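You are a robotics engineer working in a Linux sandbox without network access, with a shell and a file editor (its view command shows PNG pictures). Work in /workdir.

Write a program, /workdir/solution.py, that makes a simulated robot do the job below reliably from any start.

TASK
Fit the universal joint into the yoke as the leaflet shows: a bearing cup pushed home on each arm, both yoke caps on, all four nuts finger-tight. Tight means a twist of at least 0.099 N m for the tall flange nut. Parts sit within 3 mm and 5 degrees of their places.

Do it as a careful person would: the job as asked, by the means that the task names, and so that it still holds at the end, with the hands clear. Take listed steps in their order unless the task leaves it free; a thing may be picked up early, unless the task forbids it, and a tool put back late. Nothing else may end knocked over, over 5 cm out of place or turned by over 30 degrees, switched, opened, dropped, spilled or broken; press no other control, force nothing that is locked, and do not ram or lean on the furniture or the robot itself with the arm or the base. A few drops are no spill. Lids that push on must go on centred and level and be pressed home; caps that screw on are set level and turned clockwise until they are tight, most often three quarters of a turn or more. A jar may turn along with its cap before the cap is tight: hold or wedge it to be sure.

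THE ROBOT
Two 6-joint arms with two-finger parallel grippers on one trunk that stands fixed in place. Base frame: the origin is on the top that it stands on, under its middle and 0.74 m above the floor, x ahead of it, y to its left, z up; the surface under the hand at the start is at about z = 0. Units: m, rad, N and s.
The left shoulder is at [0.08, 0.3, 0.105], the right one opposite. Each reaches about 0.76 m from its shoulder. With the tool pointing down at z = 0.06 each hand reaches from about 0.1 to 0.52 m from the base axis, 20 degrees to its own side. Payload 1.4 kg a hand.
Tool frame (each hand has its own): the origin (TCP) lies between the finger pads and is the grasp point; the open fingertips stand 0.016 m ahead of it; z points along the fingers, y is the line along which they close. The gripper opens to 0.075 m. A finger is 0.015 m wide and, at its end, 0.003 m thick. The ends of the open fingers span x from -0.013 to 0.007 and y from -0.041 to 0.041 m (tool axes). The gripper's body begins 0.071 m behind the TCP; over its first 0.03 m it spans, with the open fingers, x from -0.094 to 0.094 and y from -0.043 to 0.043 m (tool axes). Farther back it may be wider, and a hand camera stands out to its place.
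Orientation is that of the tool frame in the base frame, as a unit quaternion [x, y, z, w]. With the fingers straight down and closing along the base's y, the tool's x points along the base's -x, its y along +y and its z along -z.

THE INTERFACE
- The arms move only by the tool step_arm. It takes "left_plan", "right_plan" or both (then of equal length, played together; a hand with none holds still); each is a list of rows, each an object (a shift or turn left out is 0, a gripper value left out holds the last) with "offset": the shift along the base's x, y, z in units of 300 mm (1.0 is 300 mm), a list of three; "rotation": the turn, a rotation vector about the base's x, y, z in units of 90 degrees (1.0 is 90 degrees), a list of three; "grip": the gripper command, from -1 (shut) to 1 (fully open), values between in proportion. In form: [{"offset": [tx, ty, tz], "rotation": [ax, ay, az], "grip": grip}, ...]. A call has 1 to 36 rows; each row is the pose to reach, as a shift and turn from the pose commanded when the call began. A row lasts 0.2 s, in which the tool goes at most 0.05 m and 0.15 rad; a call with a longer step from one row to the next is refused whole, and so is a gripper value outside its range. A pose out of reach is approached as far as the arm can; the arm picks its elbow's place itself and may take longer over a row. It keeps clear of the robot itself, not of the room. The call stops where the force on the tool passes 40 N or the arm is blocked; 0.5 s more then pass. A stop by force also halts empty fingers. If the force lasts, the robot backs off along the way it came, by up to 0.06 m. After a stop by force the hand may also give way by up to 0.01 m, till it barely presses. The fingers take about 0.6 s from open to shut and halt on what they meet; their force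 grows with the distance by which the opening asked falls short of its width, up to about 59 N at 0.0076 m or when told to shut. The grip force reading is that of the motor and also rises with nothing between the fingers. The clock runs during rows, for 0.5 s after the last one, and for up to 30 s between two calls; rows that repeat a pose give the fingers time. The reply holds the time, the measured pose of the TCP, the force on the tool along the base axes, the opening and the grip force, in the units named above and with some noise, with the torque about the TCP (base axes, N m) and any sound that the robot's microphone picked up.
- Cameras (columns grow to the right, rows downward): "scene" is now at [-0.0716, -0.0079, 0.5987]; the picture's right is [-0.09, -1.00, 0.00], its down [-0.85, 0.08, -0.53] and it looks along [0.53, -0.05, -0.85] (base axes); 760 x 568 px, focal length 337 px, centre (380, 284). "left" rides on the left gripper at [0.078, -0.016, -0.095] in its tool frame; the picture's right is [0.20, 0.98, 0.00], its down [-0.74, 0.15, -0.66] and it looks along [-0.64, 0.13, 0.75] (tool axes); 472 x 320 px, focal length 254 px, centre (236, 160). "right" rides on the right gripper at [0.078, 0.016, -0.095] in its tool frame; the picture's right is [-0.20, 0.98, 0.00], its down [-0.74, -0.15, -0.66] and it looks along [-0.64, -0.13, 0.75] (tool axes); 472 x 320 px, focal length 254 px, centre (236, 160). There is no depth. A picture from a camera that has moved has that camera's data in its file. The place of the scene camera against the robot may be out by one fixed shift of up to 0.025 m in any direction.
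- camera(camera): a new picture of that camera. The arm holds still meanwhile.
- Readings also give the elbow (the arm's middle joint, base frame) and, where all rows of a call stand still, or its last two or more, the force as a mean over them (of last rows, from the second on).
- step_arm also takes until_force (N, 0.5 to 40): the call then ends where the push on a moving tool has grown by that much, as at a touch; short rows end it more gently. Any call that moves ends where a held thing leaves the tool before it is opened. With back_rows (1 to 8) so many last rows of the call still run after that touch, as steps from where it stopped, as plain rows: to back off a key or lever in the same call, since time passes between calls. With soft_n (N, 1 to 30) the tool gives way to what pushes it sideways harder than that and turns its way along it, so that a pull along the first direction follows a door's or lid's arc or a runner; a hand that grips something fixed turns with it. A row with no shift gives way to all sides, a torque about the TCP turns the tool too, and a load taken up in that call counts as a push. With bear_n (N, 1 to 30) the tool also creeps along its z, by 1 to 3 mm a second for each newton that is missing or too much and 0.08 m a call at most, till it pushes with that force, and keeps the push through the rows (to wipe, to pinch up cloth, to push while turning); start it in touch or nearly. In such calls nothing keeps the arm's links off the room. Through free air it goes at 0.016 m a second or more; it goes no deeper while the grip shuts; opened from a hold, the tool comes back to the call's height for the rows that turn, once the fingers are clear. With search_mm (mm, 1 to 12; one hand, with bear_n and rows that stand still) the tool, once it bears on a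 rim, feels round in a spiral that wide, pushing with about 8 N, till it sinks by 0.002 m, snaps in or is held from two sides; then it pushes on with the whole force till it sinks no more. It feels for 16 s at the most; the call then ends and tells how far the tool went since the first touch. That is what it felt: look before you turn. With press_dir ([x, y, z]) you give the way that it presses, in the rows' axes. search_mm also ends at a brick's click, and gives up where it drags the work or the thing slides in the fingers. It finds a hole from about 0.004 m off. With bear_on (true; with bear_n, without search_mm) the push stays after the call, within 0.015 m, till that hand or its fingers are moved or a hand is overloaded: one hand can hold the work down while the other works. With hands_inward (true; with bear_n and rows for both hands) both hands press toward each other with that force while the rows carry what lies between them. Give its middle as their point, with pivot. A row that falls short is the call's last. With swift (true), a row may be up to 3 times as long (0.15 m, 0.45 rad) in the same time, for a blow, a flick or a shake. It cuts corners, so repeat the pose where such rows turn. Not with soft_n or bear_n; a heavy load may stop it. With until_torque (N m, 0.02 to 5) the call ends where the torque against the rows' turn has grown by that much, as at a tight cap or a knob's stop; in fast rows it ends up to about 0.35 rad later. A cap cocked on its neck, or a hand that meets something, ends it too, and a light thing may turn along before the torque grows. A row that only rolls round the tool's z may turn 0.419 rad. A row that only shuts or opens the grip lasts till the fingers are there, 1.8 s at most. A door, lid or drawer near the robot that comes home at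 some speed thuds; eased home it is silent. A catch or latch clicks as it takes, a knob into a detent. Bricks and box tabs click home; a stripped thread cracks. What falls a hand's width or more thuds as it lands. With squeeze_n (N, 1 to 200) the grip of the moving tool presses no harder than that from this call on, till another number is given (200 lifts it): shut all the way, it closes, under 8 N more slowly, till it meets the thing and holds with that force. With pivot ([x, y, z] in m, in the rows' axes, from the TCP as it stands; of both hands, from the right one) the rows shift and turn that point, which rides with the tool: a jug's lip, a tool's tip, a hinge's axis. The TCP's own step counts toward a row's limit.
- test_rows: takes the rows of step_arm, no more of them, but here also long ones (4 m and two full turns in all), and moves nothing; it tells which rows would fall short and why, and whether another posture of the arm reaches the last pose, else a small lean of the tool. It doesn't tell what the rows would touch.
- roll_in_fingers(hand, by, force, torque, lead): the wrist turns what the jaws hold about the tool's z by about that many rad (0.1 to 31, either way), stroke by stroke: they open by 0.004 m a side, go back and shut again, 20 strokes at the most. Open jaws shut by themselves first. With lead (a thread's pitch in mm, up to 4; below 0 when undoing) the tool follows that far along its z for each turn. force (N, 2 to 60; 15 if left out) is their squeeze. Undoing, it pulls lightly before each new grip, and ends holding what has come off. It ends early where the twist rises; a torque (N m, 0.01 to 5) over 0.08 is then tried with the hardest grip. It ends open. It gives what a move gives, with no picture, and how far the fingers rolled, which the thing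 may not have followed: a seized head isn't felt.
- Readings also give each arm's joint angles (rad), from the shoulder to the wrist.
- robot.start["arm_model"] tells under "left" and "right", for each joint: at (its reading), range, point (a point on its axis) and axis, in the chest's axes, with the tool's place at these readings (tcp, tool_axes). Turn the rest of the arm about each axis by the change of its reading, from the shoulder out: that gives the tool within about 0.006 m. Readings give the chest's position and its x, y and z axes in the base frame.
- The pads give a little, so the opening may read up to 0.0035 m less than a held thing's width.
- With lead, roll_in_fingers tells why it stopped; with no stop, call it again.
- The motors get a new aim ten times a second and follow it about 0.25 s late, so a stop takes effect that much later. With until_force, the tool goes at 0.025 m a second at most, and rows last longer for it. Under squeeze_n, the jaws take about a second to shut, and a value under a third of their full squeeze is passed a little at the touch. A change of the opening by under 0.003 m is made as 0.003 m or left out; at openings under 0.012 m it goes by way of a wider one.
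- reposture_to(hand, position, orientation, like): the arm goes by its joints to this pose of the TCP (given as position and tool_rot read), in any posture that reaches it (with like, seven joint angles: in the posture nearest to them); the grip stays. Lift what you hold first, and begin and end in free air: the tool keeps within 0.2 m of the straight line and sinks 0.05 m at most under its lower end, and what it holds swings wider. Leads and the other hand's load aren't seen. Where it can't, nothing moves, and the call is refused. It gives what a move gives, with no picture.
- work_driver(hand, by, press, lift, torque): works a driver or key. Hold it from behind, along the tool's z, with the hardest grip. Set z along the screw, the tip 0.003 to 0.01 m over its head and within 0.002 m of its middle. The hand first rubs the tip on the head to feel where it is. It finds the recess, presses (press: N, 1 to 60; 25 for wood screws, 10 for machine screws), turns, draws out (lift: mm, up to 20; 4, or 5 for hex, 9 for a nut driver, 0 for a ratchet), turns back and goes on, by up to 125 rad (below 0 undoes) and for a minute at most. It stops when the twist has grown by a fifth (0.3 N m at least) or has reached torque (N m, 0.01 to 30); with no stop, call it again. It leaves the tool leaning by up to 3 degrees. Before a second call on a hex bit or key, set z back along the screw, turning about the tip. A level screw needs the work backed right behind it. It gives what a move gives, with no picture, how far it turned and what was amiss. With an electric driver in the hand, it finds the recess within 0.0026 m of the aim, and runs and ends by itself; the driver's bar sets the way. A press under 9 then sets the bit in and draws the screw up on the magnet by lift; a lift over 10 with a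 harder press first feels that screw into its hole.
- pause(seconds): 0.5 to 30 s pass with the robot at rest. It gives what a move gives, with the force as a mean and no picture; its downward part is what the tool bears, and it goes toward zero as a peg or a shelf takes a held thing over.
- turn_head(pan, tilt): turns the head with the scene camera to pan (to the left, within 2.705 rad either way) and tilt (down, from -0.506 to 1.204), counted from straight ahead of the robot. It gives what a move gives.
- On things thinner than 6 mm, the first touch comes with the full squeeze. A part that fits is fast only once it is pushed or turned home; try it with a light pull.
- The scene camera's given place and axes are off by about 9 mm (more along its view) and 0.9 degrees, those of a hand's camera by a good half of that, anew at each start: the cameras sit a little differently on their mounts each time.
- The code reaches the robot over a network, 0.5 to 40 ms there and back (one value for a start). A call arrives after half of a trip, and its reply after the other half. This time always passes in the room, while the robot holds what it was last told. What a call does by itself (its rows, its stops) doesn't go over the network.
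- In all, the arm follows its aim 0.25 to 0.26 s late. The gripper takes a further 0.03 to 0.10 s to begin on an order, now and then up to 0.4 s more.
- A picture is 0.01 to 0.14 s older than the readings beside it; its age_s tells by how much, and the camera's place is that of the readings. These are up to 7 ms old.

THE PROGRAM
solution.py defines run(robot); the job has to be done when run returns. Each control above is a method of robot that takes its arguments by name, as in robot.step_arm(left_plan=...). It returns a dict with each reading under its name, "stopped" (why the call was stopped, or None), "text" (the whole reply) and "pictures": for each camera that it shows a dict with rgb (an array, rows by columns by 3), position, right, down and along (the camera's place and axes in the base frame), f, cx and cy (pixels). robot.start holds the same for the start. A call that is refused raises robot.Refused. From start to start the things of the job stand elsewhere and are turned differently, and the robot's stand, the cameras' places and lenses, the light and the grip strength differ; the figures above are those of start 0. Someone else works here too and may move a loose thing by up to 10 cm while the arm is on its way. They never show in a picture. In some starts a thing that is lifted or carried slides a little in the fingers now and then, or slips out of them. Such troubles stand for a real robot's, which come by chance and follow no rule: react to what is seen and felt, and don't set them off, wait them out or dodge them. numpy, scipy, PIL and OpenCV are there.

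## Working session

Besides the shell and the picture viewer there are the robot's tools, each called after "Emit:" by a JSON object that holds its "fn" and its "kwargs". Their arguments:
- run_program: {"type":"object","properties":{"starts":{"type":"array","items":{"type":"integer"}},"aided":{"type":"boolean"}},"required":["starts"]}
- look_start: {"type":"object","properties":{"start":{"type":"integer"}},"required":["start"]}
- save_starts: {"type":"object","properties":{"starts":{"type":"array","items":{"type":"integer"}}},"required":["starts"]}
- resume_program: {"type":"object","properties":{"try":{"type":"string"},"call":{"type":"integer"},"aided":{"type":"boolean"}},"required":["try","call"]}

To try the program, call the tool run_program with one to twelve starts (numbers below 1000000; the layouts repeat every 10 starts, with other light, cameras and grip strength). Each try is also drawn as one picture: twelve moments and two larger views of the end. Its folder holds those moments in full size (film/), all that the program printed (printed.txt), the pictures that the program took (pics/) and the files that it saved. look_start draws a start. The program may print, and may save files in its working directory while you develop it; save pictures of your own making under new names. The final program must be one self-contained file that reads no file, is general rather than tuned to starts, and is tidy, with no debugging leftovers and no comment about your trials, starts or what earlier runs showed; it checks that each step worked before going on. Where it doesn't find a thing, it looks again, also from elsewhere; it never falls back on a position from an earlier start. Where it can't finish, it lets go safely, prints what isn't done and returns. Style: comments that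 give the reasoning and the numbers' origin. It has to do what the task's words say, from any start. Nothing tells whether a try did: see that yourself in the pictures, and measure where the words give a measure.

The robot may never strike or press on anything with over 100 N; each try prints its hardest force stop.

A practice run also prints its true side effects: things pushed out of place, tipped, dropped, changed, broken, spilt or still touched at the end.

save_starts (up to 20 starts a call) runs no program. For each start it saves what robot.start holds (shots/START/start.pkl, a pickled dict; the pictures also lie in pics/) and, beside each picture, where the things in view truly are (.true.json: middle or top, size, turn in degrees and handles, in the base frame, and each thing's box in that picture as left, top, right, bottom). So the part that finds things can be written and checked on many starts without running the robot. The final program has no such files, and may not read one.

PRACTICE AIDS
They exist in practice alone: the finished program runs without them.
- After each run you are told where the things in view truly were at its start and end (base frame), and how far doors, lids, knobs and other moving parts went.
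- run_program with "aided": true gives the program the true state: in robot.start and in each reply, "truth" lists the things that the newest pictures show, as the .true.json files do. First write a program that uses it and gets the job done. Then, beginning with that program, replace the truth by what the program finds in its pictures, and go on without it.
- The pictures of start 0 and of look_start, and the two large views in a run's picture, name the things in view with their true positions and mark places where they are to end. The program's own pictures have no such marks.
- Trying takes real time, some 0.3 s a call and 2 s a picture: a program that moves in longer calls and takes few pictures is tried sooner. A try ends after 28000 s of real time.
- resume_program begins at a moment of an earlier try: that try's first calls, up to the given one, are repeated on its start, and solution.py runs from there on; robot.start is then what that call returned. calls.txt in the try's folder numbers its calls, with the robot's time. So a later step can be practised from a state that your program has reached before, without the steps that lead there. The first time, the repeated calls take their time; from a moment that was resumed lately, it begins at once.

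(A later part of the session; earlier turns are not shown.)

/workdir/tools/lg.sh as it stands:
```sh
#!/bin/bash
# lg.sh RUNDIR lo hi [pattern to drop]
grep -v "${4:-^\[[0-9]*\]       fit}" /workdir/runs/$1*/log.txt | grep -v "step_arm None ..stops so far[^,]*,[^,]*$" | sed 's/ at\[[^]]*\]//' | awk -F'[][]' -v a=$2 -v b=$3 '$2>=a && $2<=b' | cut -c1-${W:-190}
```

```bash
cd /workdir && W=230 tools/lg.sh 040_start20 156 300 | grep -v "glide ->" | head -120; cat v/t14.txt
```

```text
[156] > achieve the cup of the first saddle t=295.4 real=287
[156] > put t=295.4 real=288
[157]    watch ->  (0.3s) held[0.9 -0.0 -0.8 0.1 -0.8 -0.1] off seat[-24.3 -2.6 -1.9] truth [1 -1 4] y45.0 t91
[157]    put -> Choice(6.5 right w=None short=0.009000000000000001  place[0.0 0.0 0.0 0.0 0.0 0.0]) (2.5s) 
[157] > insert Choice(6.5 right w=None short=0.009000000000000001  place[0.0 0.0 0.0 0.0 0.0 0.0]) t=295.4 real=294
[158]    travel ->  (0.1s) right miss[-0.2 -0.3 0.6 0.1 0.0 -0.1] q=[4 24 104 82 -31 40] w=25.7 g=46.1 F=[-4.2, -0.2, -0.1] M=[0.05, -0.05, -0.04]
[158] PRINT Working on the cup of the first saddle: the spider has turned aside.
[158] > put t=301.1 real=300
[159]    watch ->  (0.3s) held[0.9 -0.0 -0.5 0.1 -0.4 -0.2] off seat[-29.0 -3.1 -2.0] truth [1 -1 4] y46.0 t91
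[159]    put -> Choice(6.1 right w=None short=None  place[316.0 -40.0 13.5 0.0 0.0 120.0]) (2.9s) 
[159] > put_down Choice(6.1 right w=None short=None  place[316.0 -40.0 13.5 0.0 0.0 120.0]) t=301.1 real=305
[160]    travel ->  (0.2s) right miss[-1.6 -1.1 -0.7 -0.6 0.0 0.7] q=[22 26 104 59 -41 78] w=25.7 g=46.3 F=[-2.2, -0.7, -1.1] M=[-0.07, -0.04, -0.01]
[161]    watch ->  (0.6s) held[0.6 -0.0 -0.2 0.0 -0.2 -0.0] off seat[35.2 -121.1 -21.0] truth [2 -2 3] y31.0 t89
[162]     step_arm stopped in row 5 (right hand): the held thing left the tool; the commanded pose is now the measured one ['stopped in row 5 (right hand): the held thing left the tool; the commanded pose is now the measured one']
[164]    press ->  (0.0s) 0.5N miss[0.0 0.0 0.0 0.0 0.0 0.0] w=0.0 g=44.9 F=[-0.3, -0.1, 0.4] M=[0.0, 0.0, -0.03]
[165]    open_to 0.0150 ->  (0.0s) w=14.9 g=0.0 F=[0.0, 1.3, 0.5] M=[0.04, 0.05, -0.01]
[166] > achieve the spider t=317.9 real=319
[166] > pick t=317.9 real=319
[166]    find spider [233.3 -125.9 -0.0] -> spider[232.6 -124.5 66.0 0.5 -0.4 -51.9] truth [1 -0 -0] y-143.0 t0 (0.0s) 
[166]    pick spider[232.6 -124.5 66.0 0.5 -0.4 -51.9] truth [1 -0 -0] y-143.0 t0 -> Choice(inf right w=0.016 short=None grasp[30.0 0.0 11.0 0.0 180.0 0.0])
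[166]    shove spider[232.6 -124.5 66.0 0.5 -0.4 -51.9] truth [1 -0 -0] y-143.0 t0 Choice(inf right w=0.016 short=None grasp[30.0 0.0 11.0 0.0 180.0 0.0]) -> Choice(inf right w=0.016 short=None grasp[30.0 0.0 11.0 0.0 180.0 0.0]) 
[166] > inspect [232.6 -124.5 66.0] spider t=317.9 real=319
[166] > visit [232.6 -124.5 66.0] t=317.9 real=319
[167]    open_to 0.0750 ->  (0.0s) w=74.9 g=0.1 F=[1.6, 1.0, -0.5] M=[-0.02, -0.05, 0.01]
[168]    travel ->  (0.2s) right miss[0.3 -0.2 -0.2 -0.1 0.1 -0.1] q=[28 -26 128 60 -7 70] w=74.9 g=0.1 F=[2.2, -0.3, 2.1] M=[0.03, 0.02, -0.02]
[169]    identify  [232.6 -124.5 66.0] 1.0000 -> spider[261.4 -119.1 29.7 -20.7 1.0 31.6] truth [-28 -6 36] y-143.0 t0 (1.0s) 
[169] < inspect 
[169] PRINT Working on the spider: there is no way to take the spider.
[169] > pick t=323.6 real=325
[169]    find spider [233.3 -125.9 -0.0] -> spider[261.4 -119.1 29.7 -20.7 1.0 31.6] truth [-28 -6 36] y-143.0 t0 (0.0s) 
[169]    pick spider[261.4 -119.1 29.7 -20.7 1.0 31.6] truth [-28 -6 36] y-143.0 t0 -> Choice(6.5 right w=0.016 short=None grasp[28.1 0.0 10.8 0.0 170.0 0.0])
[170]    open_to 0.0300 ->  (0.0s) w=30.4 g=0.0 F=[1.8, 0.6, 0.4] M=[-0.03, -0.02, -0.01]
[171]    travel ->  (0.3s) right miss[1.3 0.2 0.9 0.3 -0.5 -0.5] q=[51 18 97 67 19 18] w=30.4 g=0.0 F=[1.6, 0.3, 1.2] M=[0.03, -0.01, -0.03]
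[172] > confirm  spider[261.4 -119.1 29.7 -20.7 1.0 31.6] truth [-28 -6 36] y-143.0 t0 t=331.9 real=330
[172]    identify  [261.4 -119.1 29.7] ->  (0.8s) 
[172]       locate merit 0.92
[172]    relocate -> [271.5 -124.0 30.4 -20.6 1.4 28.6] (0.1s) truth [-38 -1 36] y-143.0 t0
[172] > pick t=331.9 real=331
[172]    find spider [233.3 -125.9 -0.0] -> spider[271.5 -124.0 29.7 -20.6 1.6 28.6] truth [-38 -1 36] y-143.0 t0 (0.0s) 
[172]    pick spider[271.5 -124.0 29.7 -20.6 1.6 28.6] truth [-38 -1 36] y-143.0 t0 -> Choice(6.6 right w=0.016 short=None grasp[30.0 0.0 11.0 0.0 180.0 0.0])
[173]    travel ->  (0.1s) right miss[-0.2 -0.4 -0.0 0.2 0.4 0.8] q=[47 28 85 79 16 19] w=30.4 g=0.1 F=[-2.5, -3.2, -1.3] M=[-0.01, -0.03, 0.04]
[174] > confirm  spider[271.5 -124.0 29.7 -20.6 1.6 28.6] truth [-38 -1 36] y-143.0 t0 t=334.5 real=334
[174]    identify  [271.5 -124.0 29.7] ->  (1.1s) 
[174]       locate merit 0.72
[174]    relocate -> [257.9 -132.7 29.5 -20.7 0.9 32.4] (0.1s) truth [-25 8 37] y-143.0 t0
[174] > pick t=334.5 real=335
[174]    find spider [233.3 -125.9 -0.0] -> spider[257.9 -132.7 29.7 -20.7 0.9 32.4] truth [-25 8 36] y-143.0 t0 (0.0s) 
[174]    pick spider[257.9 -132.7 29.7 -20.7 0.9 32.4] truth [-25 8 36] y-143.0 t0 -> Choice(8.3 left w=0.016 short=None grasp[31.9 0.0 10.8 -0.0 -170.0 -0.0])
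[174]    shove spider[257.9 -132.7 29.7 -20.7 0.9 32.4] truth [-25 8 36] y-143.0 t0 Choice(8.3 left w=0.016 short=None grasp[31.9 0.0 10.8 -0.0 -170.0 -0.0]) -> Choice(8.3 left w=0.016 short=None grasp[31.9 0.0 10.8 -0.0 -170.0 -0
[174] > calibrate left t=334.5 real=335
[174] > park t=334.5 real=335
[175]    open_to 0.0750 ->  (0.0s) w=74.9 g=0.2 F=[-0.6, -0.5, -0.9] M=[0.0, 0.01, -0.02]
[176]    travel ->  (0.1s) right miss[-1.5 -0.3 -0.8 0.0 0.7 -0.5] q=[-31 24 74 82 -1 -3] w=74.9 g=0.0 F=[-0.9, 0.8, -2.1] M=[-0.07, 0.02, -0.05]
[177]    travel ->  (0.2s) left miss[1.0 1.2 -1.4 0.2 -0.4 -0.2] q=[-42 29 75 71 42 -28] w=74.9 g=0.0 F=[-5.8, 3.4, -1.8] M=[0.02, -0.03, 0.0]
[180]    travel ->  (0.2s) left miss[-0.9 -0.6 0.0 0.5 0.7 0.4] q=[-83 -10 125 27 -20 88] w=74.9 g=0.1 F=[1.2, -0.3, -0.2] M=[0.02, 0.04, -0.02]
[182]    travel ->  (0.1s) left miss[-0.7 -0.2 0.9 -0.0 -0.4 -0.7] q=[-85 26 70 75 -24 60] w=74.9 g=0.1 F=[0.6, 5.3, -2.9] M=[0.0, 0.05, -0.02]
[184]    travel ->  (0.1s) left miss[1.5 -0.1 -1.5 0.2 0.3 -0.1] q=[-50 -6 121 29 24 -83] w=74.9 g=0.0 F=[2.3, -3.8, 1.5] M=[0.07, -0.05, 0.0]
[186]    travel ->  (0.1s) left miss[-1.3 -0.4 2.6 -0.7 0.4 -0.2] q=[-64 14 83 63 3 -84] w=74.9 g=0.0 F=[-2.1, 5.2, -2.9] M=[-0.08, -0.02, -0.03]
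[188]    travel ->  (0.1s) left miss[-0.2 0.4 -2.0 0.7 0.1 0.2] q=[-76 -9 121 32 -16 -111] w=74.9 g=0.1 F=[1.6, -3.3, 0.9] M=[0.06, 0.04, -0.08]
[189] < calibrate errors [1.3 1.1 -0.1 -0.6 0.3 0.9 0.0 -1.3 1.0 1.0 -0.0 -0.0] base [-2.3 -6.4 0.0] true [8.3 -5.9 0.0] mount [1.9 -2.5 -8.3 0.0 0.2 -0.2] 0.94
[189] > pick t=374.2 real=369
[189]    find spider [233.3 -125.9 -0.0] -> spider[257.9 -132.7 29.7 -20.7 0.9 32.4] truth [-25 8 36] y-143.0 t0 (0.0s) 
[189]    pick spider[257.9 -132.7 29.7 -20.7 0.9 32.4] truth [-25 8 36] y-143.0 t0 -> Choice(inf right w=0.016 short=None grasp[30.0 0.0 11.0 0.0 180.0 0.0])
[189]    shove spider[257.9 -132.7 29.7 -20.7 0.9 32.4] truth [-25 8 36] y-143.0 t0 Choice(inf right w=0.016 short=None grasp[30.0 0.0 11.0 0.0 180.0 0.0]) -> Choice(inf right w=0.016 short=None grasp[30.0 0.0 11.0 0.0 180.0 0.0])
[189] > inspect [257.9 -132.7 29.7] spider t=374.2 real=370
[189] > visit [257.9 -132.7 29.7] t=374.2 real=370
[190]    travel ->  (0.1s) left miss[1.1 0.7 0.6 -0.3 0.1 0.8] q=[-47 -1 119 27 26 -81] w=74.9 g=0.1 F=[-0.2, -0.5, 0.2] M=[0.08, 0.03, 0.01]
[191]    identify  [293.1 -122.7 8.0] 1.0000 ->  (2.2s) 
[191] < inspect 
[191] PRINT Working on the spider: there is no way to take the spider.
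[191] > pick t=378.5 real=376
[191] > inspect [387.3 -296.5 8.0] spider 1.0000 t=378.5 real=376
[191] > visit [387.3 -296.5 8.0] t=378.5 real=376
[191] > park t=378.5 real=376
[192]    travel ->  (0.2s) left miss[-0.1 -0.7 1.1 -0.1 -0.3 -0.1] q=[0 -9 73 87 0 0] w=74.9 g=0.0 F=[-0.3, 0.0, 0.2] M=[-0.01, -0.03, 0.0]
[193]    travel ->  (0.1s) right miss[0.3 1.0 -0.1 0.7 0.1 0.5] q=[1 24 88 68 -1 1] w=74.9 g=0.0 F=[3.4, -0.7, -0.2] M=[0.08, 0.04, 0.03]
[194]    identify  [384.9 -297.9 8.0] 1.0000 -> cup[363.0 -306.4 21.3 0.0 0.0 54.1] truth [4 4 1] y-36.0 t90 (2.8s) 
[194] < inspect 
[194] > inspect [265.6 -67.7 8.0] spider 0.9950 t=389.2 real=387
[194] > visit [265.6 -67.7 8.0] t=389.2 real=387
[195]    travel ->  (0.1s) right miss[0.3 -0.8 -0.2 -0.1 -0.3 -0.5] q=[51 21 93 67 0 -8] w=74.9 g=0.0 F=[-2.2, -3.0, -1.1] M=[0.04, 0.01, -0.05]
[196]    identify  [274.0 -84.4 8.0] 0.9950 -> cup[265.4 -67.2 13.3 0.0 0.0 127.8] truth [3 0 -0] y-142.0 t90 (2.1s) 
[196] < inspect 
[196] > rescan [233.3 -125.9 -0.0] t=395.7 real=396
[198] > inspect [321.7 -167.1 8.0] spider 0.9900 t=399.6 real=400
[198] > visit [321.7 -167.1 8.0] t=399.6 real=400
[199]    travel ->  (0.1s) right miss[0.2 -1.0 0.8 -0.3 0.1 0.5] q=[24 16 99 66 0 23] w=74.9 g=0.0 F=[3.5, 0.7, -0.6] M=[-0.04, 0.0, 0.02]
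[200]    identify  [321.7 -167.1 8.0] 0.9900 ->  (2.6s) 
[200] < inspect 
[200] > inspect [440.2 -346.0 8.0] spider 0.9850 t=403.0 real=406
[200] > visit [440.2 -346.0 8.0] t=403.0 real=406
[201]    travel ->  (0.1s) right miss[0.0 -0.1 0.6 -0.2 -0.0 0.1] q=[-21 16 102 49 -15 41] w=74.9 g=0.2 F=[-3.1, 2.1, 0.2] M=[-0.05, 0.02, -0.01]
[202]    identify  [424.0 -334.4 8.0] 0.9850 -> cup[404.9 -338.3 21.3 0.0 0.0 53.5] truth [8 3 1] y-36.0 t90 (3.1s) 
[202] < inspect 
[202] > inspect [175.3 151.4 8.0] spider 0.9800 t=410.1 real=414
[202] > visit [175.3 151.4 8.0] t=410.1 real=414
[203]    travel ->  (0.2s) right miss[-1.3 -0.4 -1.0 0.1 0.2 -0.2] q=[70 21 96 42 -0 90] w=74.9 g=0.0 F=[-1.3, -4.1, -1.3] M=[-0.01, 0.02, 0.03]
[204]    identify  [196.0 158.6 8.0] 0.9800 -> cap[186.4 155.7 9.5 0.0 0.0 165.9] truth [-3 -2 1] y166.0 t0 (3.0s) 
[204] < inspect 
[204] > inspect [108.0 -280.0 8.0] spider 0.9750 t=421.4 real=426
[204] > visit [108.0 -280.0 8.0] t=421.4 real=426
[204] > park t=421.4 real=426
[205]    travel ->  (0.2s) right miss[-0.3 0.6 -0.7 0.1 0.2 -0.3] q=[-31 24 74 82 -2 -3] w=74.9 g=0.0 F=[-3.7, 2.3, -2.3] M=[-0.01, 0.0, -0.01]
[206]     step_arm None ['left hand out of reach, approached as far as the arm can: row 26 (row 26: the arm would meet the other arm; short by 0.009 m and 0.0 rad)']
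[207]     step_arm None ['left hand out of reach, approached as far as the arm can: row 1 (row 1: the arm would meet the other arm; short by 0.003 m and 0.017 rad)']
[207] PRINT Looking for a spider: out of reach.
[207] < inspect 
[207] > rescan [233.3 -125.9 -0.0] t=439.9 real=439
[209] > inspect [291.1 -115.7 8.0] spider 0.9700 t=440.9 real=441
[209] > visit [291.1 -115.7 8.0] t=440.9 real=441
[210]     step_arm stopped in row 17 (left hand): the force on the tool passed its limit at 40 N (the readings are from after the stop); the commanded pose is now the measured one ['stopped in row 17 (left hand): the force on the 
[211] PRINT Looking for a spider: stopped in row 17 (left hand): the force on the tool passed its limit at 40 N (the readings are from after the stop); the commanded pose is now the measured one.
[211] < inspect 
[211] > inspect [330.1 -393.9 8.0] spider 0.9650 t=447.4 real=446
[211] > visit [330.1 -393.9 8.0] t=447.4 real=446
[211] > park t=447.4 real=446
[212]    travel ->  (0.3s) left miss[0.8 0.2 -0.1 -0.3 0.2 0.2] q=[1 -8 73 87 1 0] w=74.9 g=0.0 F=[0.8, 0.1, 0.9] M=[-0.04, -0.01, 0.01]
[213]    travel ->  (0.1s) right miss[1.3 0.7 0.8 0.6 0.2 0.1] q=[-19 15 100 65 -0 1] w=74.9 g=0.1 F=[4.6, -2.1, -0.2] M=[0.01, 0.01, 0.06]
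[214]    identify  [335.8 -388.2 8.0] 0.9650 -> nut[329.1 -386.7 14.5 0.0 0.0 -0.1] truth [7 4 0] y149.0 t0 (2.8s) 
[214] < inspect 
== start 0
spider                       [280 15 12] direct [0.3 0.3] | r 0.4 w34 lean40 seat 0.3 short 0 lean40 0.2s
cup of the first saddle      [309 -256 22] direct [1.8 1.8] | r 4.8 w27 lean20 seat 2.4 short 9 lean20 5.6s
cup of the second saddle     [355 -288 22] direct [1.7 1.6] | r 4.1 w27 lean10 seat 2.3 short 9 lean10 3.1s
cup of the first free arm    [400 -321 22] direct [0.6 0.6] | r 1.6 w27 lean10 seat 0.7 short 0 lean10 2.1s
cup of the second free arm   [445 -354 22] direct [0.8 1.1] | r 1.4 w27 lean10 seat 0.7 short 0 lean10 2.2s
first cap                    [212 98 10] direct [0.5 0.5] | r 0.8 w16 lean0 seat 0.4 short 0 lean0 0.5s
second cap                   [170 168 10] direct [0.5 0.4] | r 1.1 w16 lean0 seat 0.4 short 0 lean0 0.6s
first nut                    [154 -135 7] direct [0.3 0.3] NO PICK strokes 0.5/210 inf/45 0.8s
second nut                   [380 -36 7] direct [0.3 0.3] | l 0.7 w13 lean30 seat 0.3 short 0 lean30 strokes 0.6/195 inf/45 0.6s
third nut                    [404 -224 7] direct [0.3 0.3] | r 0.7 w13 lean10 seat 0.3 short 0 lean10 strokes 0.5/210 inf/45 0.5s
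fourth nut                   [323 -369 15] direct [0.3 0.3] | r 0.7 w13 lean10 seat 0.3 short 0 lean10 strokes 0.6/195 1.8/90 0.6s
== start 1
spider                       [202 48 12] direct [0.3 0.3] | l 0.5 w34 lean40 seat 0.3 short 0 lean40 0.2s
cup of the first saddle      [347 -168 22] direct [1.8 1.8] | r 5.9 w27 lean0 stop 5.0 [268 -280 14] | r 2.3 w27 lean0 seat 1.4 short 9 lean0 7.2s
cup of the second saddle     [383 -211 22] direct [1.8 1.6] | r 5.9 w27 lean0 stop 5.1 [268 -40 14] | r 2.4 w27 lean10 seat 1.4 short 9 lean10 7.5s
cup of the first free arm    [419 -254 22] direct [0.6 0.6] | r 4.5 w27 lean0 stop 3.6 [268 -40 14] | r 0.9 w27 lean0 seat 0.5 short 3 lean0 6.3s
cup of the second free arm   [455 -297 22] direct [0.8 1.1] | r 1.4 w27 lean10 seat 0.7 short 0 lean10 2.0s
first cap                    [94 -162 10] direct [0.5 0.5] | r 0.9 w16 lean0 seat 0.4 short 0 lean0 0.7s
second cap                   [104 9 10] direct [0.5 0.5] | r 0.8 w16 lean0 seat 0.4 short 0 lean0 0.8s
first nut                    [171 -204 7] direct [0.3 0.3] | r 0.7 w13 lean10 seat 0.3 short 0 lean10 strokes 0.5/210 inf/45 0.6s
second nut                   [293 -401 7] direct [0.3 0.3] | r 0.7 w13 lean10 seat 0.3 short 0 lean10 strokes 0.6/195 inf/45 0.5s
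third nut                    [580 -262 7] direct [0.3 0.3] | r 0.7 w13 lean30 seat 0.3 short 0 lean30 strokes 0.5/210 inf/45 0.4s
the fourth nut none
== start 2
spider                       [159 13 12] direct [0.3 0.3] | l 0.5 w34 lean40 seat 0.3 short 0 lean40 0.2s
cup of the first saddle      [230 -263 22] direct [1.6 1.8] | r 5.9 w27 lean0 stop 5.1 [364 -280 14] | r 2.4 w27 lean30 seat 1.1 short 9 lean30 6.6s
cup of the second saddle     [226 -319 22] direct [1.7 1.6] | r 6.0 w27 lean10 stop 5.0 [124 -88 14] | r 2.3 w27 lean10 seat 1.4 short 9 lean10 6.4s
cup of the first free arm    [222 -375 22] direct [0.6 1.1] | r 4.5 w27 lean0 stop 3.9 [172 -88 13] | r 1.2 w27 lean10 seat 0.7 short 6 lean10 6.4s
the cup of the second free arm none
first cap                    [364 55 10] direct [0.5 0.5] | r 0.9 w16 lean10 seat 0.3 short 0 lean10 0.5s
second cap                   [153 170 10] direct [0.5 0.5] | l 0.9 w16 lean20 seat 0.5 short 0 lean20 0.6s
first nut                    [332 -79 17] direct [0.3 0.3] | r 1.3 w13 lean10 seat 0.3 short 0 lean10 strokes 0.5/225 inf/45 0.6s
second nut                   [368 -98 7] direct [0.3 0.3] | r 0.7 w13 lean10 seat 0.3 short 0 lean10 strokes 0.5/210 1.6/105 0.5s
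third nut                    [264 -190 7] direct [0.3 0.3] | r 0.7 w13 lean10 seat 0.3 short 0 lean10 strokes 0.5/225 inf/45 0.5s
fourth nut                   [285 -373 7] direct [0.3 0.3] | r 0.7 w13 lean10 seat 0.3 short 0 lean10 strokes 0.6/210 inf/45 0.5s
== start 3
spider                       [177 -341 12] direct [0.3 0.3] | r 2.6 w16 lean0 seat 0.3 short 0 lean0 0.2s
cup of the first saddle      [355 -302 22] direct [1.7 inf] | r 5.9 w27 lean0 stop 5.5 [268 -280 14] | r 2.8 w27 lean20 seat 1.3 short 9 lean20 6.1s
cup of the second saddle     [394 -342 22] direct [1.8 1.6] | r 4.3 w27 lean30 seat 1.3 short 9 lean30 2.6s
cup of the first free arm    [433 -382 22] direct [0.6 0.7] | r 1.8 w27 lean10 seat 0.6 short 0 lean10 1.9s
cup of the second free arm   [472 -422 22] direct [1.7 3.9] | r 2.3 w27 lean0 seat 1.6 short 6 lean0 2.0s
first cap                    [298 -70 10] direct [0.5 0.6] | r 0.8 w16 lean0 seat 0.4 short 0 lean0 0.5s
second cap                   [20 165 10] direct [0.5 0.5] NO PICK 1.1s
first nut                    [202 -39 7] direct [0.3 0.3] | r 0.7 w13 lean10 seat 0.3 short 0 lean10 strokes 0.5/225 inf/45 0.5s
second nut                   [383 -163 7] direct [0.3 0.3] | r 0.7 w13 lean10 seat 0.4 short 0 lean10 strokes 0.6/210 inf/45 0.4s
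third nut                    [294 -435 7] direct [0.3 0.3] | r 0.7 w13 lean10 seat 0.3 short 0 lean10 strokes 0.5/225 inf/45 0.4s
fourth nut                   [532 -300 7] direct [0.3 0.3] | r 0.7 w13 lean20 seat 0.3 short 0 lean20 strokes 0.5/210 inf/45 0.4s
== start 4
spider                       [177 185 12] direct [0.3 0.3] | r 0.5 w34 lean40 seat 0.3 short 0 lean40 0.2s
cup of the first saddle      [265 -192 22] direct [1.6 1.8] | r 3.7 w27 lean50 seat 0.9 short 9 lean50 2.7s
cup of the second saddle     [265 -248 22] direct [1.7 1.6] | r 5.9 w27 lean0 stop 5.0 [172 -88 14] | r 2.3 w27 lean10 seat 1.4 short 9 lean10 6.0s
cup of the first free arm    [265 -304 22] direct [0.6 0.8] | r 4.5 w27 lean0 stop 3.6 [172 -88 14] | r 0.9 w27 lean0 seat 0.6 short 3 lean0 5.9s
cup of the second free arm   [264 -360 22] direct [0.5 0.5] | r 1.4 w27 lean10 seat 0.8 short 0 lean10 2.6s
first cap                    [224 89 10] direct [0.5 0.5] | r 0.8 w16 lean0 seat 0.4 short 0 lean0 0.6s
second cap                   [415 271 10] direct [0.5 0.5] | l 0.8 w16 lean10 seat 0.4 short 0 lean10 0.5s
first nut                    [163 -43 7] direct [0.3 0.3] | r 0.7 w13 lean10 seat 0.3 short 0 lean10 strokes 0.6/225 inf/45 0.6s
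second nut                   [391 7 7] direct [0.3 0.3] | r 0.7 w13 lean20 seat 0.3 short 0 lean20 strokes 0.6/210 0.7/210 0.7s
third nut                    [367 -194 7] direct [0.3 0.3] | r 0.7 w13 lean20 seat 0.3 short 0 lean20 strokes 0.5/210 2.0/75 0.5s
fourth nut                   [144 -438 7] direct [0.3 0.3] | r 0.7 w13 lean20 seat 0.3 short 0 lean20 strokes 1.1/210 1.2/180 0.5s
== start 5
spider                       [328 187 12] direct [0.3 0.3] | l 0.6 w34 lean40 seat 0.3 short 0 lean40 0.2s
cup of the first saddle      [310 -219 22] direct [1.6 1.8] | r 3.7 w27 lean50 seat 0.9 short 9 lean50 2.5s
cup of the second saddle     [316 -274 22] direct [1.7 1.6] | r 5.9 w27 lean0 stop 5.0 [172 -184 14] | r 2.3 w27 lean10 seat 1.4 short 9 lean10 5.5s
cup of the first free arm    [323 -330 22] direct [0.6 0.8] | r 4.5 w27 lean0 stop 3.6 [172 -184 13] | r 0.9 w27 lean0 seat 0.6 short 3 lean0 6.4s
cup of the second free arm   [329 -386 22] direct [0.5 0.5] | r 1.4 w27 lean10 seat 0.8 short 0 lean10 2.5s
first cap                    [450 -64 10] direct [0.5 0.5] | r 0.9 w16 lean10 seat 0.4 short 0 lean10 0.5s
second cap                   [179 299 10] direct [0.5 0.5] | l 1.0 w16 lean20 seat 0.5 short 0 lean20 0.5s
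first nut                    [189 -116 7] direct [0.3 0.3] | r 0.7 w13 lean10 seat 0.3 short 0 lean10 strokes 0.6/225 inf/45 0.6s
second nut                   [386 -157 7] direct [0.3 0.3] | r 0.7 w13 lean20 seat 0.3 short 0 lean20 strokes 0.6/210 0.8/210 0.6s
third nut                    [276 -238 15] direct [0.3 0.3] | r 0.7 w13 lean10 seat 0.3 short 0 lean10 strokes 0.5/210 2.3/60 0.6s
fourth nut                   [174 -260 7] direct [0.3 0.3] | l 0.7 w13 lean40 seat 0.3 short 0 lean40 strokes 1.1/195 1.2/165 0.6s
== start 6
spider                       [360 -14 12] direct [0.4 0.3] | l 0.5 w34 lean40 seat 0.3 short 0 lean40 0.2s
cup of the first saddle      [310 -358 22] direct [1.7 inf] | r 3.9 w27 lean40 seat 1.4 short 9 lean40 2.5s
cup of the second saddle     [312 -414 22] direct [1.7 1.6] | r 5.9 w27 lean0 stop 5.0 [220 -40 14] | r 2.3 w27 lean10 seat 1.4 short 9 lean10 6.3s
cup of the first free arm    [313 -470 22] direct [0.6 1.5] | r 4.5 w27 lean0 stop 4.5 [76 -88 14] | r 1.6 w27 lean20 seat 0.7 short 6 lean20 6.3s
cup of the second free arm   [315 -526 22] direct [0.5 1.4] | r 1.4 w27 lean10 seat 0.8 short 0 lean10 2.3s
first cap                    [120 -99 10] direct [0.5 0.7] | r 0.8 w16 lean0 seat 0.4 short 0 lean0 0.4s
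second cap                   [85 123 10] direct [0.5 0.7] | r 1.4 w66 lean30 seat 0.3 short 0 lean30 0.6s
first nut                    [328 -285 7] direct [0.3 0.3] | r 0.7 w13 lean10 seat 0.3 short 0 lean10 strokes 0.6/180 inf/45 0.4s
second nut                   [368 -228 7] direct [0.3 0.3] | r 0.7 w13 lean10 seat 0.3 short 0 lean10 strokes 0.5/225 inf/45 0.5s
third nut                    [276 -349 15] direct [0.3 0.3] | r 0.7 w13 lean10 seat 0.4 short 0 lean10 strokes 0.6/225 inf/45 0.5s
fourth nut                   [-24 -470 7] direct [0.3 0.3] | r 0.7 w13 lean10 seat 0.3 short 0 lean10 strokes 0.5/225 inf/45 0.4s
== start 7
spider                       [189 252 12] direct [0.3 0.3] | l 2.7 w16 lean10 seat 0.4 short 0 lean10 0.2s
cup of the first saddle      [219 -216 22] direct [1.6 1.8] | r 5.9 w27 lean0 stop 5.1 [172 8 14] | l 2.4 w27 lean10 seat 1.5 short 9 lean10 6.0s
cup of the second saddle     [214 -272 22] direct [1.7 1.6] | r 6.0 w27 lean10 stop 5.0 [220 -136 14] | r 2.3 w27 lean10 seat 1.4 short 9 lean10 5.5s
cup of the first free arm    [210 -328 22] direct [0.6 0.8] | r 4.6 w27 lean10 stop 3.6 [124 -88 14] | r 0.9 w27 lean0 seat 0.6 short 3 lean0 5.3s
the cup of the second free arm none
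first cap                    [422 251 10] direct [0.5 0.5] | l 0.9 w16 lean30 seat 0.5 short 0 lean30 0.5s
second cap                   [335 384 10] direct [0.5 0.5] | l 0.8 w16 lean10 seat 0.4 short 0 lean10 0.5s
first nut                    [298 -147 7] direct [0.3 0.3] | r 0.7 w13 lean10 seat 0.3 short 0 lean10 strokes 0.6/210 inf/45 0.5s
second nut                   [91 17 7] direct [0.3 0.3] | l 0.7 w13 lean20 seat 0.3 short 0 lean20 strokes 0.6/210 1.1/195 0.6s
third nut                    [276 -221 7] direct [0.3 0.3] | r 0.7 w13 lean10 seat 0.3 short 0 lean10 strokes 0.5/210 2.3/60 0.5s
fourth nut                   [153 -217 15] direct [0.3 0.3] | l 0.7 w13 lean50 seat 0.3 short 0 lean50 strokes 1.1/195 1.2/165 0.6s
== start 8
spider                       [414 -37 12] direct [0.3 0.3] | l 0.5 w34 lean40 seat 0.3 short 0 lean40 0.2s
cup of the first saddle      [323 -246 22] direct [1.6 1.8] | r 3.7 w27 lean50 seat 0.9 short 9 lean50 2.3s
cup of the second saddle     [322 -302 22] direct [1.7 1.6] | r 5.9 w27 lean0 stop 5.0 [172 -136 14] | r 2.3 w27 lean10 seat 1.4 short 9 lean10 5.4s
cup of the first free arm    [322 -358 22] direct [0.6 0.8] | r 4.5 w27 lean0 stop 3.6 [172 -136 13] | r 0.9 w27 lean0 seat 0.6 short 3 lean0 6.7s
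cup of the second free arm   [321 -414 22] direct [0.5 0.5] | r 1.4 w27 lean10 seat 0.8 short 0 lean10 2.3s
first cap                    [425 111 10] direct [0.5 0.5] | l 0.9 w16 lean30 seat 0.5 short 0 lean30 0.5s
second cap                   [405 232 10] direct [0.5 0.5] | l 0.8 w16 lean10 seat 0.4 short 0 lean10 0.5s
first nut                    [190 -85 7] direct [0.3 0.3] | r 0.7 w13 lean20 seat 0.3 short 0 lean20 strokes 0.6/210 inf/45 0.5s
second nut                   [121 -55 7] direct [0.3 0.3] | l 0.7 w13 lean20 seat 0.3 short 0 lean20 strokes 0.6/210 0.8/195 0.6s
third nut                    [418 -190 7] direct [0.3 0.3] | r 0.7 w13 lean20 seat 0.3 short 0 lean20 strokes 0.5/210 2.0/75 0.5s
fourth nut                   [136 -241 7] direct [0.3 0.3] | r 0.9 w13 lean20 seat 0.4 short 0 lean20 strokes 1.1/195 1.2/165 0.5s
== start 9
spider                       [337 -49 12] direct [0.3 0.3] | l 0.5 w34 lean40 seat 0.3 short 0 lean40 0.2s
cup of the first saddle      [285 -300 22] direct [1.6 inf] | r 3.8 w27 lean50 seat 0.9 short 9 lean50 2.4s
cup of the second saddle     [289 -356 22] direct [1.7 1.6] | r 5.9 w27 lean0 stop 5.1 [268 -40 14] | l 2.4 w27 lean30 seat 1.1 short 9 lean30 6.7s
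cup of the first free arm    [294 -412 22] direct [0.6 1.5] | r 4.5 w27 lean0 stop 3.7 [124 -136 14] | r 0.9 w27 lean0 seat 0.5 short 3 lean0 5.0s
the cup of the second free arm none
first cap                    [389 40 10] direct [0.5 0.7] | l 1.3 w66 lean40 seat 0.3 short 0 lean40 0.4s
second cap                   [162 165 10] direct [0.5 0.5] | l 0.9 w16 lean20 seat 0.5 short 0 lean20 0.5s
first nut                    [179 -212 7] direct [0.3 0.3] | r 0.7 w13 lean0 seat 0.3 short 0 lean0 strokes 0.6/180 inf/45 0.5s
second nut                   [332 -232 7] direct [0.3 0.3] | r 0.7 w13 lean10 seat 0.3 short 0 lean10 strokes 0.5/210 inf/45 0.5s
third nut                    [112 -175 7] direct [0.3 0.3] | r 0.7 w13 lean0 seat 0.3 short 0 lean0 strokes 0.5/225 inf/45 0.5s
the fourth nut none
```

```bash
cd /workdir && ls runs/040_start20 | head -30 | tr '\n' ' '; ls runs/040_start20/film; grep -n "" runs/040_start20/calls.txt | sed -n '204,214p' | cut -c1-260; W=230 tools/lg.sh 040_start20 214 300 | grep  "inspect \[\|identify\|PRINT" | cut -c1-170 | head -70
```

```text
calls.txt ck_0156.pkl ck_0158.pkl ck_0166.pkl ck_0169.pkl ck_0172.pkl ck_0174.pkl ck_0189.pkl ck_0191.pkl d0157.jpg d0159.jpg d0161.jpg d0169.jpg d0172.jpg d0174.jpg d0178.jpg d0181.jpg d0183.jpg d0185.jpg d0187.jpg d0189.jpg d0191.jpg d0194.jpg d0196.jpg d0200.jpg d0202.jpg d0204.jpg d0214.jpg d0216.jpg d0218.jpg 00_0s.png
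01_34s.png
02_91s.png
03_118s.png
04_177s.png
05_223s.png
06_318s.png
07_400s.png
08_501s.png
09_560s.png
10_650s.png
11_699s.png
204:204 421.5 s camera
205:205 432.8 s step_arm
206:206 439.1 s step_arm
207:207 439.9 s step_arm
208:208 440.9 s turn_head
209:209 441.0 s camera
210:210 445.5 s step_arm
211:211 447.4 s step_arm
212:212 454.7 s step_arm
213:213 456.2 s step_arm
214:214 456.3 s camera
[214]    identify  [335.8 -388.2 8.0] 0.9650 -> nut[329.1 -386.7 14.5 0.0 0.0 -0.1] truth [7 4 0] y149.0 t0 (2.8s) 
[214] > inspect [163.7 -150.9 8.0] spider 0.9600 t=456.2 real=457
[216]    identify  [170.0 -146.0 8.0] 0.9600 -> nut[166.0 -150.0 7.9 78.5 -51.0 -20.0] truth [1 1 -1] y134.0 t90 (3.0s) 
[216] > inspect [335.0 -55.4 8.0] spider 0.9550 t=462.9 real=467
[218]    identify  [335.0 -55.4 8.0] 0.9550 ->  (3.3s) 
[220] > inspect [216.9 81.2 8.0] spider 0.9500 t=475.0 real=479
[222]    identify  [232.6 92.2 8.0] 0.9500 -> cap[226.4 85.3 9.5 0.0 0.0 84.0] truth [-1 -1 1] y-96.0 t0 (2.9s) 
[222] > inspect [396.3 -44.3 8.0] spider 0.9450 t=478.3 real=485
[224]    identify  [396.2 -53.3 8.0] 0.9450 -> nut[393.4 -54.2 6.5 0.0 0.0 0.0] truth [-0 4 0] y90.0 t0 (2.9s) 
[224] > inspect [364.0 24.0 8.0] spider 0.9400 t=484.5 real=493
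[226]    identify  [364.0 24.0 8.0] 0.9400 ->  (3.2s) 
[226] > inspect [251.2 -328.8 8.0] spider 0.9350 t=489.9 real=500
[228]    identify  [251.2 -328.8 8.0] 0.9350 ->  (3.2s) 
[230] > inspect [414.2 -240.7 8.0] spider 0.9300 t=501.4 real=512
[232]    identify  [413.5 -241.3 8.0] 0.9300 -> nut[412.8 -241.2 6.5 0.0 0.0 5.9] truth [4 3 0] y94.0 t0 (2.8s) 
[232] > inspect [380.6 -484.3 8.0] spider 0.9250 t=504.4 real=518
[234]    identify  [380.6 -484.3 8.0] 0.9250 ->  (2.7s) 
[234] > inspect [295.2 -118.7 8.0] spider 0.9200 t=511.0 real=525
[236]    identify  [284.5 -100.5 8.0] 0.9200 ->  (1.2s) 
[236] > inspect [300.0 88.0 8.0] spider 0.9150 t=519.5 real=532
[238]    identify  [300.0 88.0 8.0] 0.9150 ->  (3.2s) 
[240] > inspect [348.5 -269.0 8.0] spider 0.9100 t=529.6 real=544
[242]    identify  [374.9 -284.4 8.0] 0.9100 -> cup[363.2 -306.3 21.3 0.0 0.0 52.9] truth [4 4 1] y-36.0 t90 (3.1s) 
[242] > inspect [447.7 -352.0 8.0] spider 0.9050 t=533.6 real=551
[244]    identify  [452.8 -361.6 8.0] 0.9050 -> cup[453.1 -371.5 21.3 0.0 0.0 53.7] truth [5 5 1] y-36.0 t90 (3.2s) 
[244] > inspect [188.0 -168.0 8.0] spider 0.9000 t=540.3 real=559
[246]    identify  [170.1 -149.4 8.0] 0.9000 ->  (2.5s) 
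[246] > inspect [170.1 -149.4 8.0] spider 0.8950 t=547.1 real=567
[248]    identify  [170.0 -145.7 8.0] 0.8950 ->  (2.9s) 
[250] > inspect [379.2 -192.8 8.0] spider 0.8900 t=559.5 real=580
[252]    identify  [379.2 -192.8 8.0] 0.8900 ->  (2.8s) 
[252] > inspect [264.6 -68.0 8.0] spider 0.8850 t=564.2 real=587
[254]    identify  [249.6 -82.7 8.0] 0.8850 -> cup[266.2 -66.0 13.3 0.0 0.0 129.4] truth [2 -1 -0] y-142.0 t90 (2.3s) 
[254] > inspect [336.9 -400.7 8.0] spider 0.8800 t=570.0 real=595
[256]    identify  [325.5 -389.3 8.0] 0.8800 -> nut[328.8 -385.4 14.5 0.0 0.0 2.6] truth [7 2 0] y149.0 t0 (2.8s) 
[256] > inspect [176.2 151.3 8.0] spider 0.8750 t=576.4 real=602
[259]    identify  [178.0 164.8 8.0] 0.8750 -> cap[184.3 159.4 9.5 0.0 0.0 165.5] truth [-1 -5 0] y166.0 t0 (2.8s) 
[261] > inspect [420.9 -233.5 8.0] spider 0.8700 t=594.3 real=621
[263]    identify  [414.5 -240.5 8.0] 0.8700 -> nut[415.9 -241.5 6.5 0.0 0.0 4.6] truth [1 4 0] y94.0 t0 (2.7s) 
[263] > inspect [346.5 -270.1 8.0] spider 0.8650 t=598.5 real=628
[265]    identify  [371.1 -280.9 8.0] 0.8650 -> cup[368.7 -300.6 21.3 0.0 0.0 56.0] truth [-1 -1 1] y-36.0 t90 (2.5s) 
[265] > inspect [222.1 80.4 8.0] spider 0.8600 t=603.5 real=634
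[267]    identify  [220.4 87.4 8.0] 0.8600 -> cap[225.9 86.4 9.5 0.0 0.0 84.5] truth [-1 -2 1] y-96.0 t0 (2.9s) 
[267] > inspect [384.4 -41.5 8.0] spider 0.8550 t=610.5 real=642
[269]    identify  [390.0 -42.0 8.0] 0.8550 -> nut[393.9 -50.6 6.5 0.0 0.0 0.3] truth [-1 1 0] y90.0 t0 (2.8s) 
[271] > inspect [443.2 -347.8 8.0] spider 0.8500 t=621.0 real=653
[273]    identify  [468.2 -354.2 8.0] 0.8500 -> cup[454.7 -371.9 21.3 0.0 0.0 54.5] truth [4 5 1] y-36.0 t90 (2.8s) 
[273] > inspect [412.3 -317.1 8.0] spider 0.8450 t=624.5 real=659
[275]    identify  [397.5 -304.0 8.0] 0.8450 -> cup[409.8 -338.9 21.3 0.0 0.0 53.7] truth [3 4 1] y-36.0 t90 (2.8s) 
[275] > inspect [292.7 -122.9 8.0] spider 0.8400 t=629.5 real=666
[277]    identify  [289.8 -161.8 8.0] 0.8400 ->  (2.7s) 
[277] > inspect [101.6 -27.1 8.0] spider 0.8350 t=635.2 real=673
[279]    identify  [101.6 -27.1 8.0] 0.8350 ->  (2.6s) 
[281] > inspect [293.8 -153.0 8.0] spider 0.8300 t=650.1 real=688
[283]    identify  [299.7 -125.7 8.0] 0.8300 ->  (1.0s) 
[283] > inspect [319.3 -38.2 8.0] spider 0.8250 t=653.8 real=692
[285]    identify  [319.3 -38.2 8.0] 0.8250 ->  (2.6s) 
[285] > inspect [251.6 -327.3 8.0] spider 0.8200 t=660.1 real=700
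[287]    identify  [251.6 -327.3 8.0] 0.8200 ->  (2.9s) 
[287] > inspect [160.2 -150.2 8.0] spider 0.8150 t=671.2 real=711
[289]    identify  [165.9 -145.6 8.0] 0.8150 -> nut[167.1 -150.3 7.9 78.7 -50.7 -19.6] truth [0 1 -1] y134.0 t90 (2.6s) 
[291] > inspect [416.0 -449.1 8.0] spider 0.8100 t=682.4 real=724
[293]    identify  [416.0 -449.1 8.0] 0.8100 ->  (3.0s) 
[293] > inspect [248.5 -94.2 8.0] spider 0.8050 t=686.5 real=732
[295]    identify  [248.5 -94.2 8.0] 0.8050 ->  (1.0s) 
[295] PRINT Stopped: no spider is to be found.
[296] PRINT Not done: the spider, the cup of the first saddle, the cup of the second saddle, the cup of the first free arm, the cup of the second free arm, the first cap,
```

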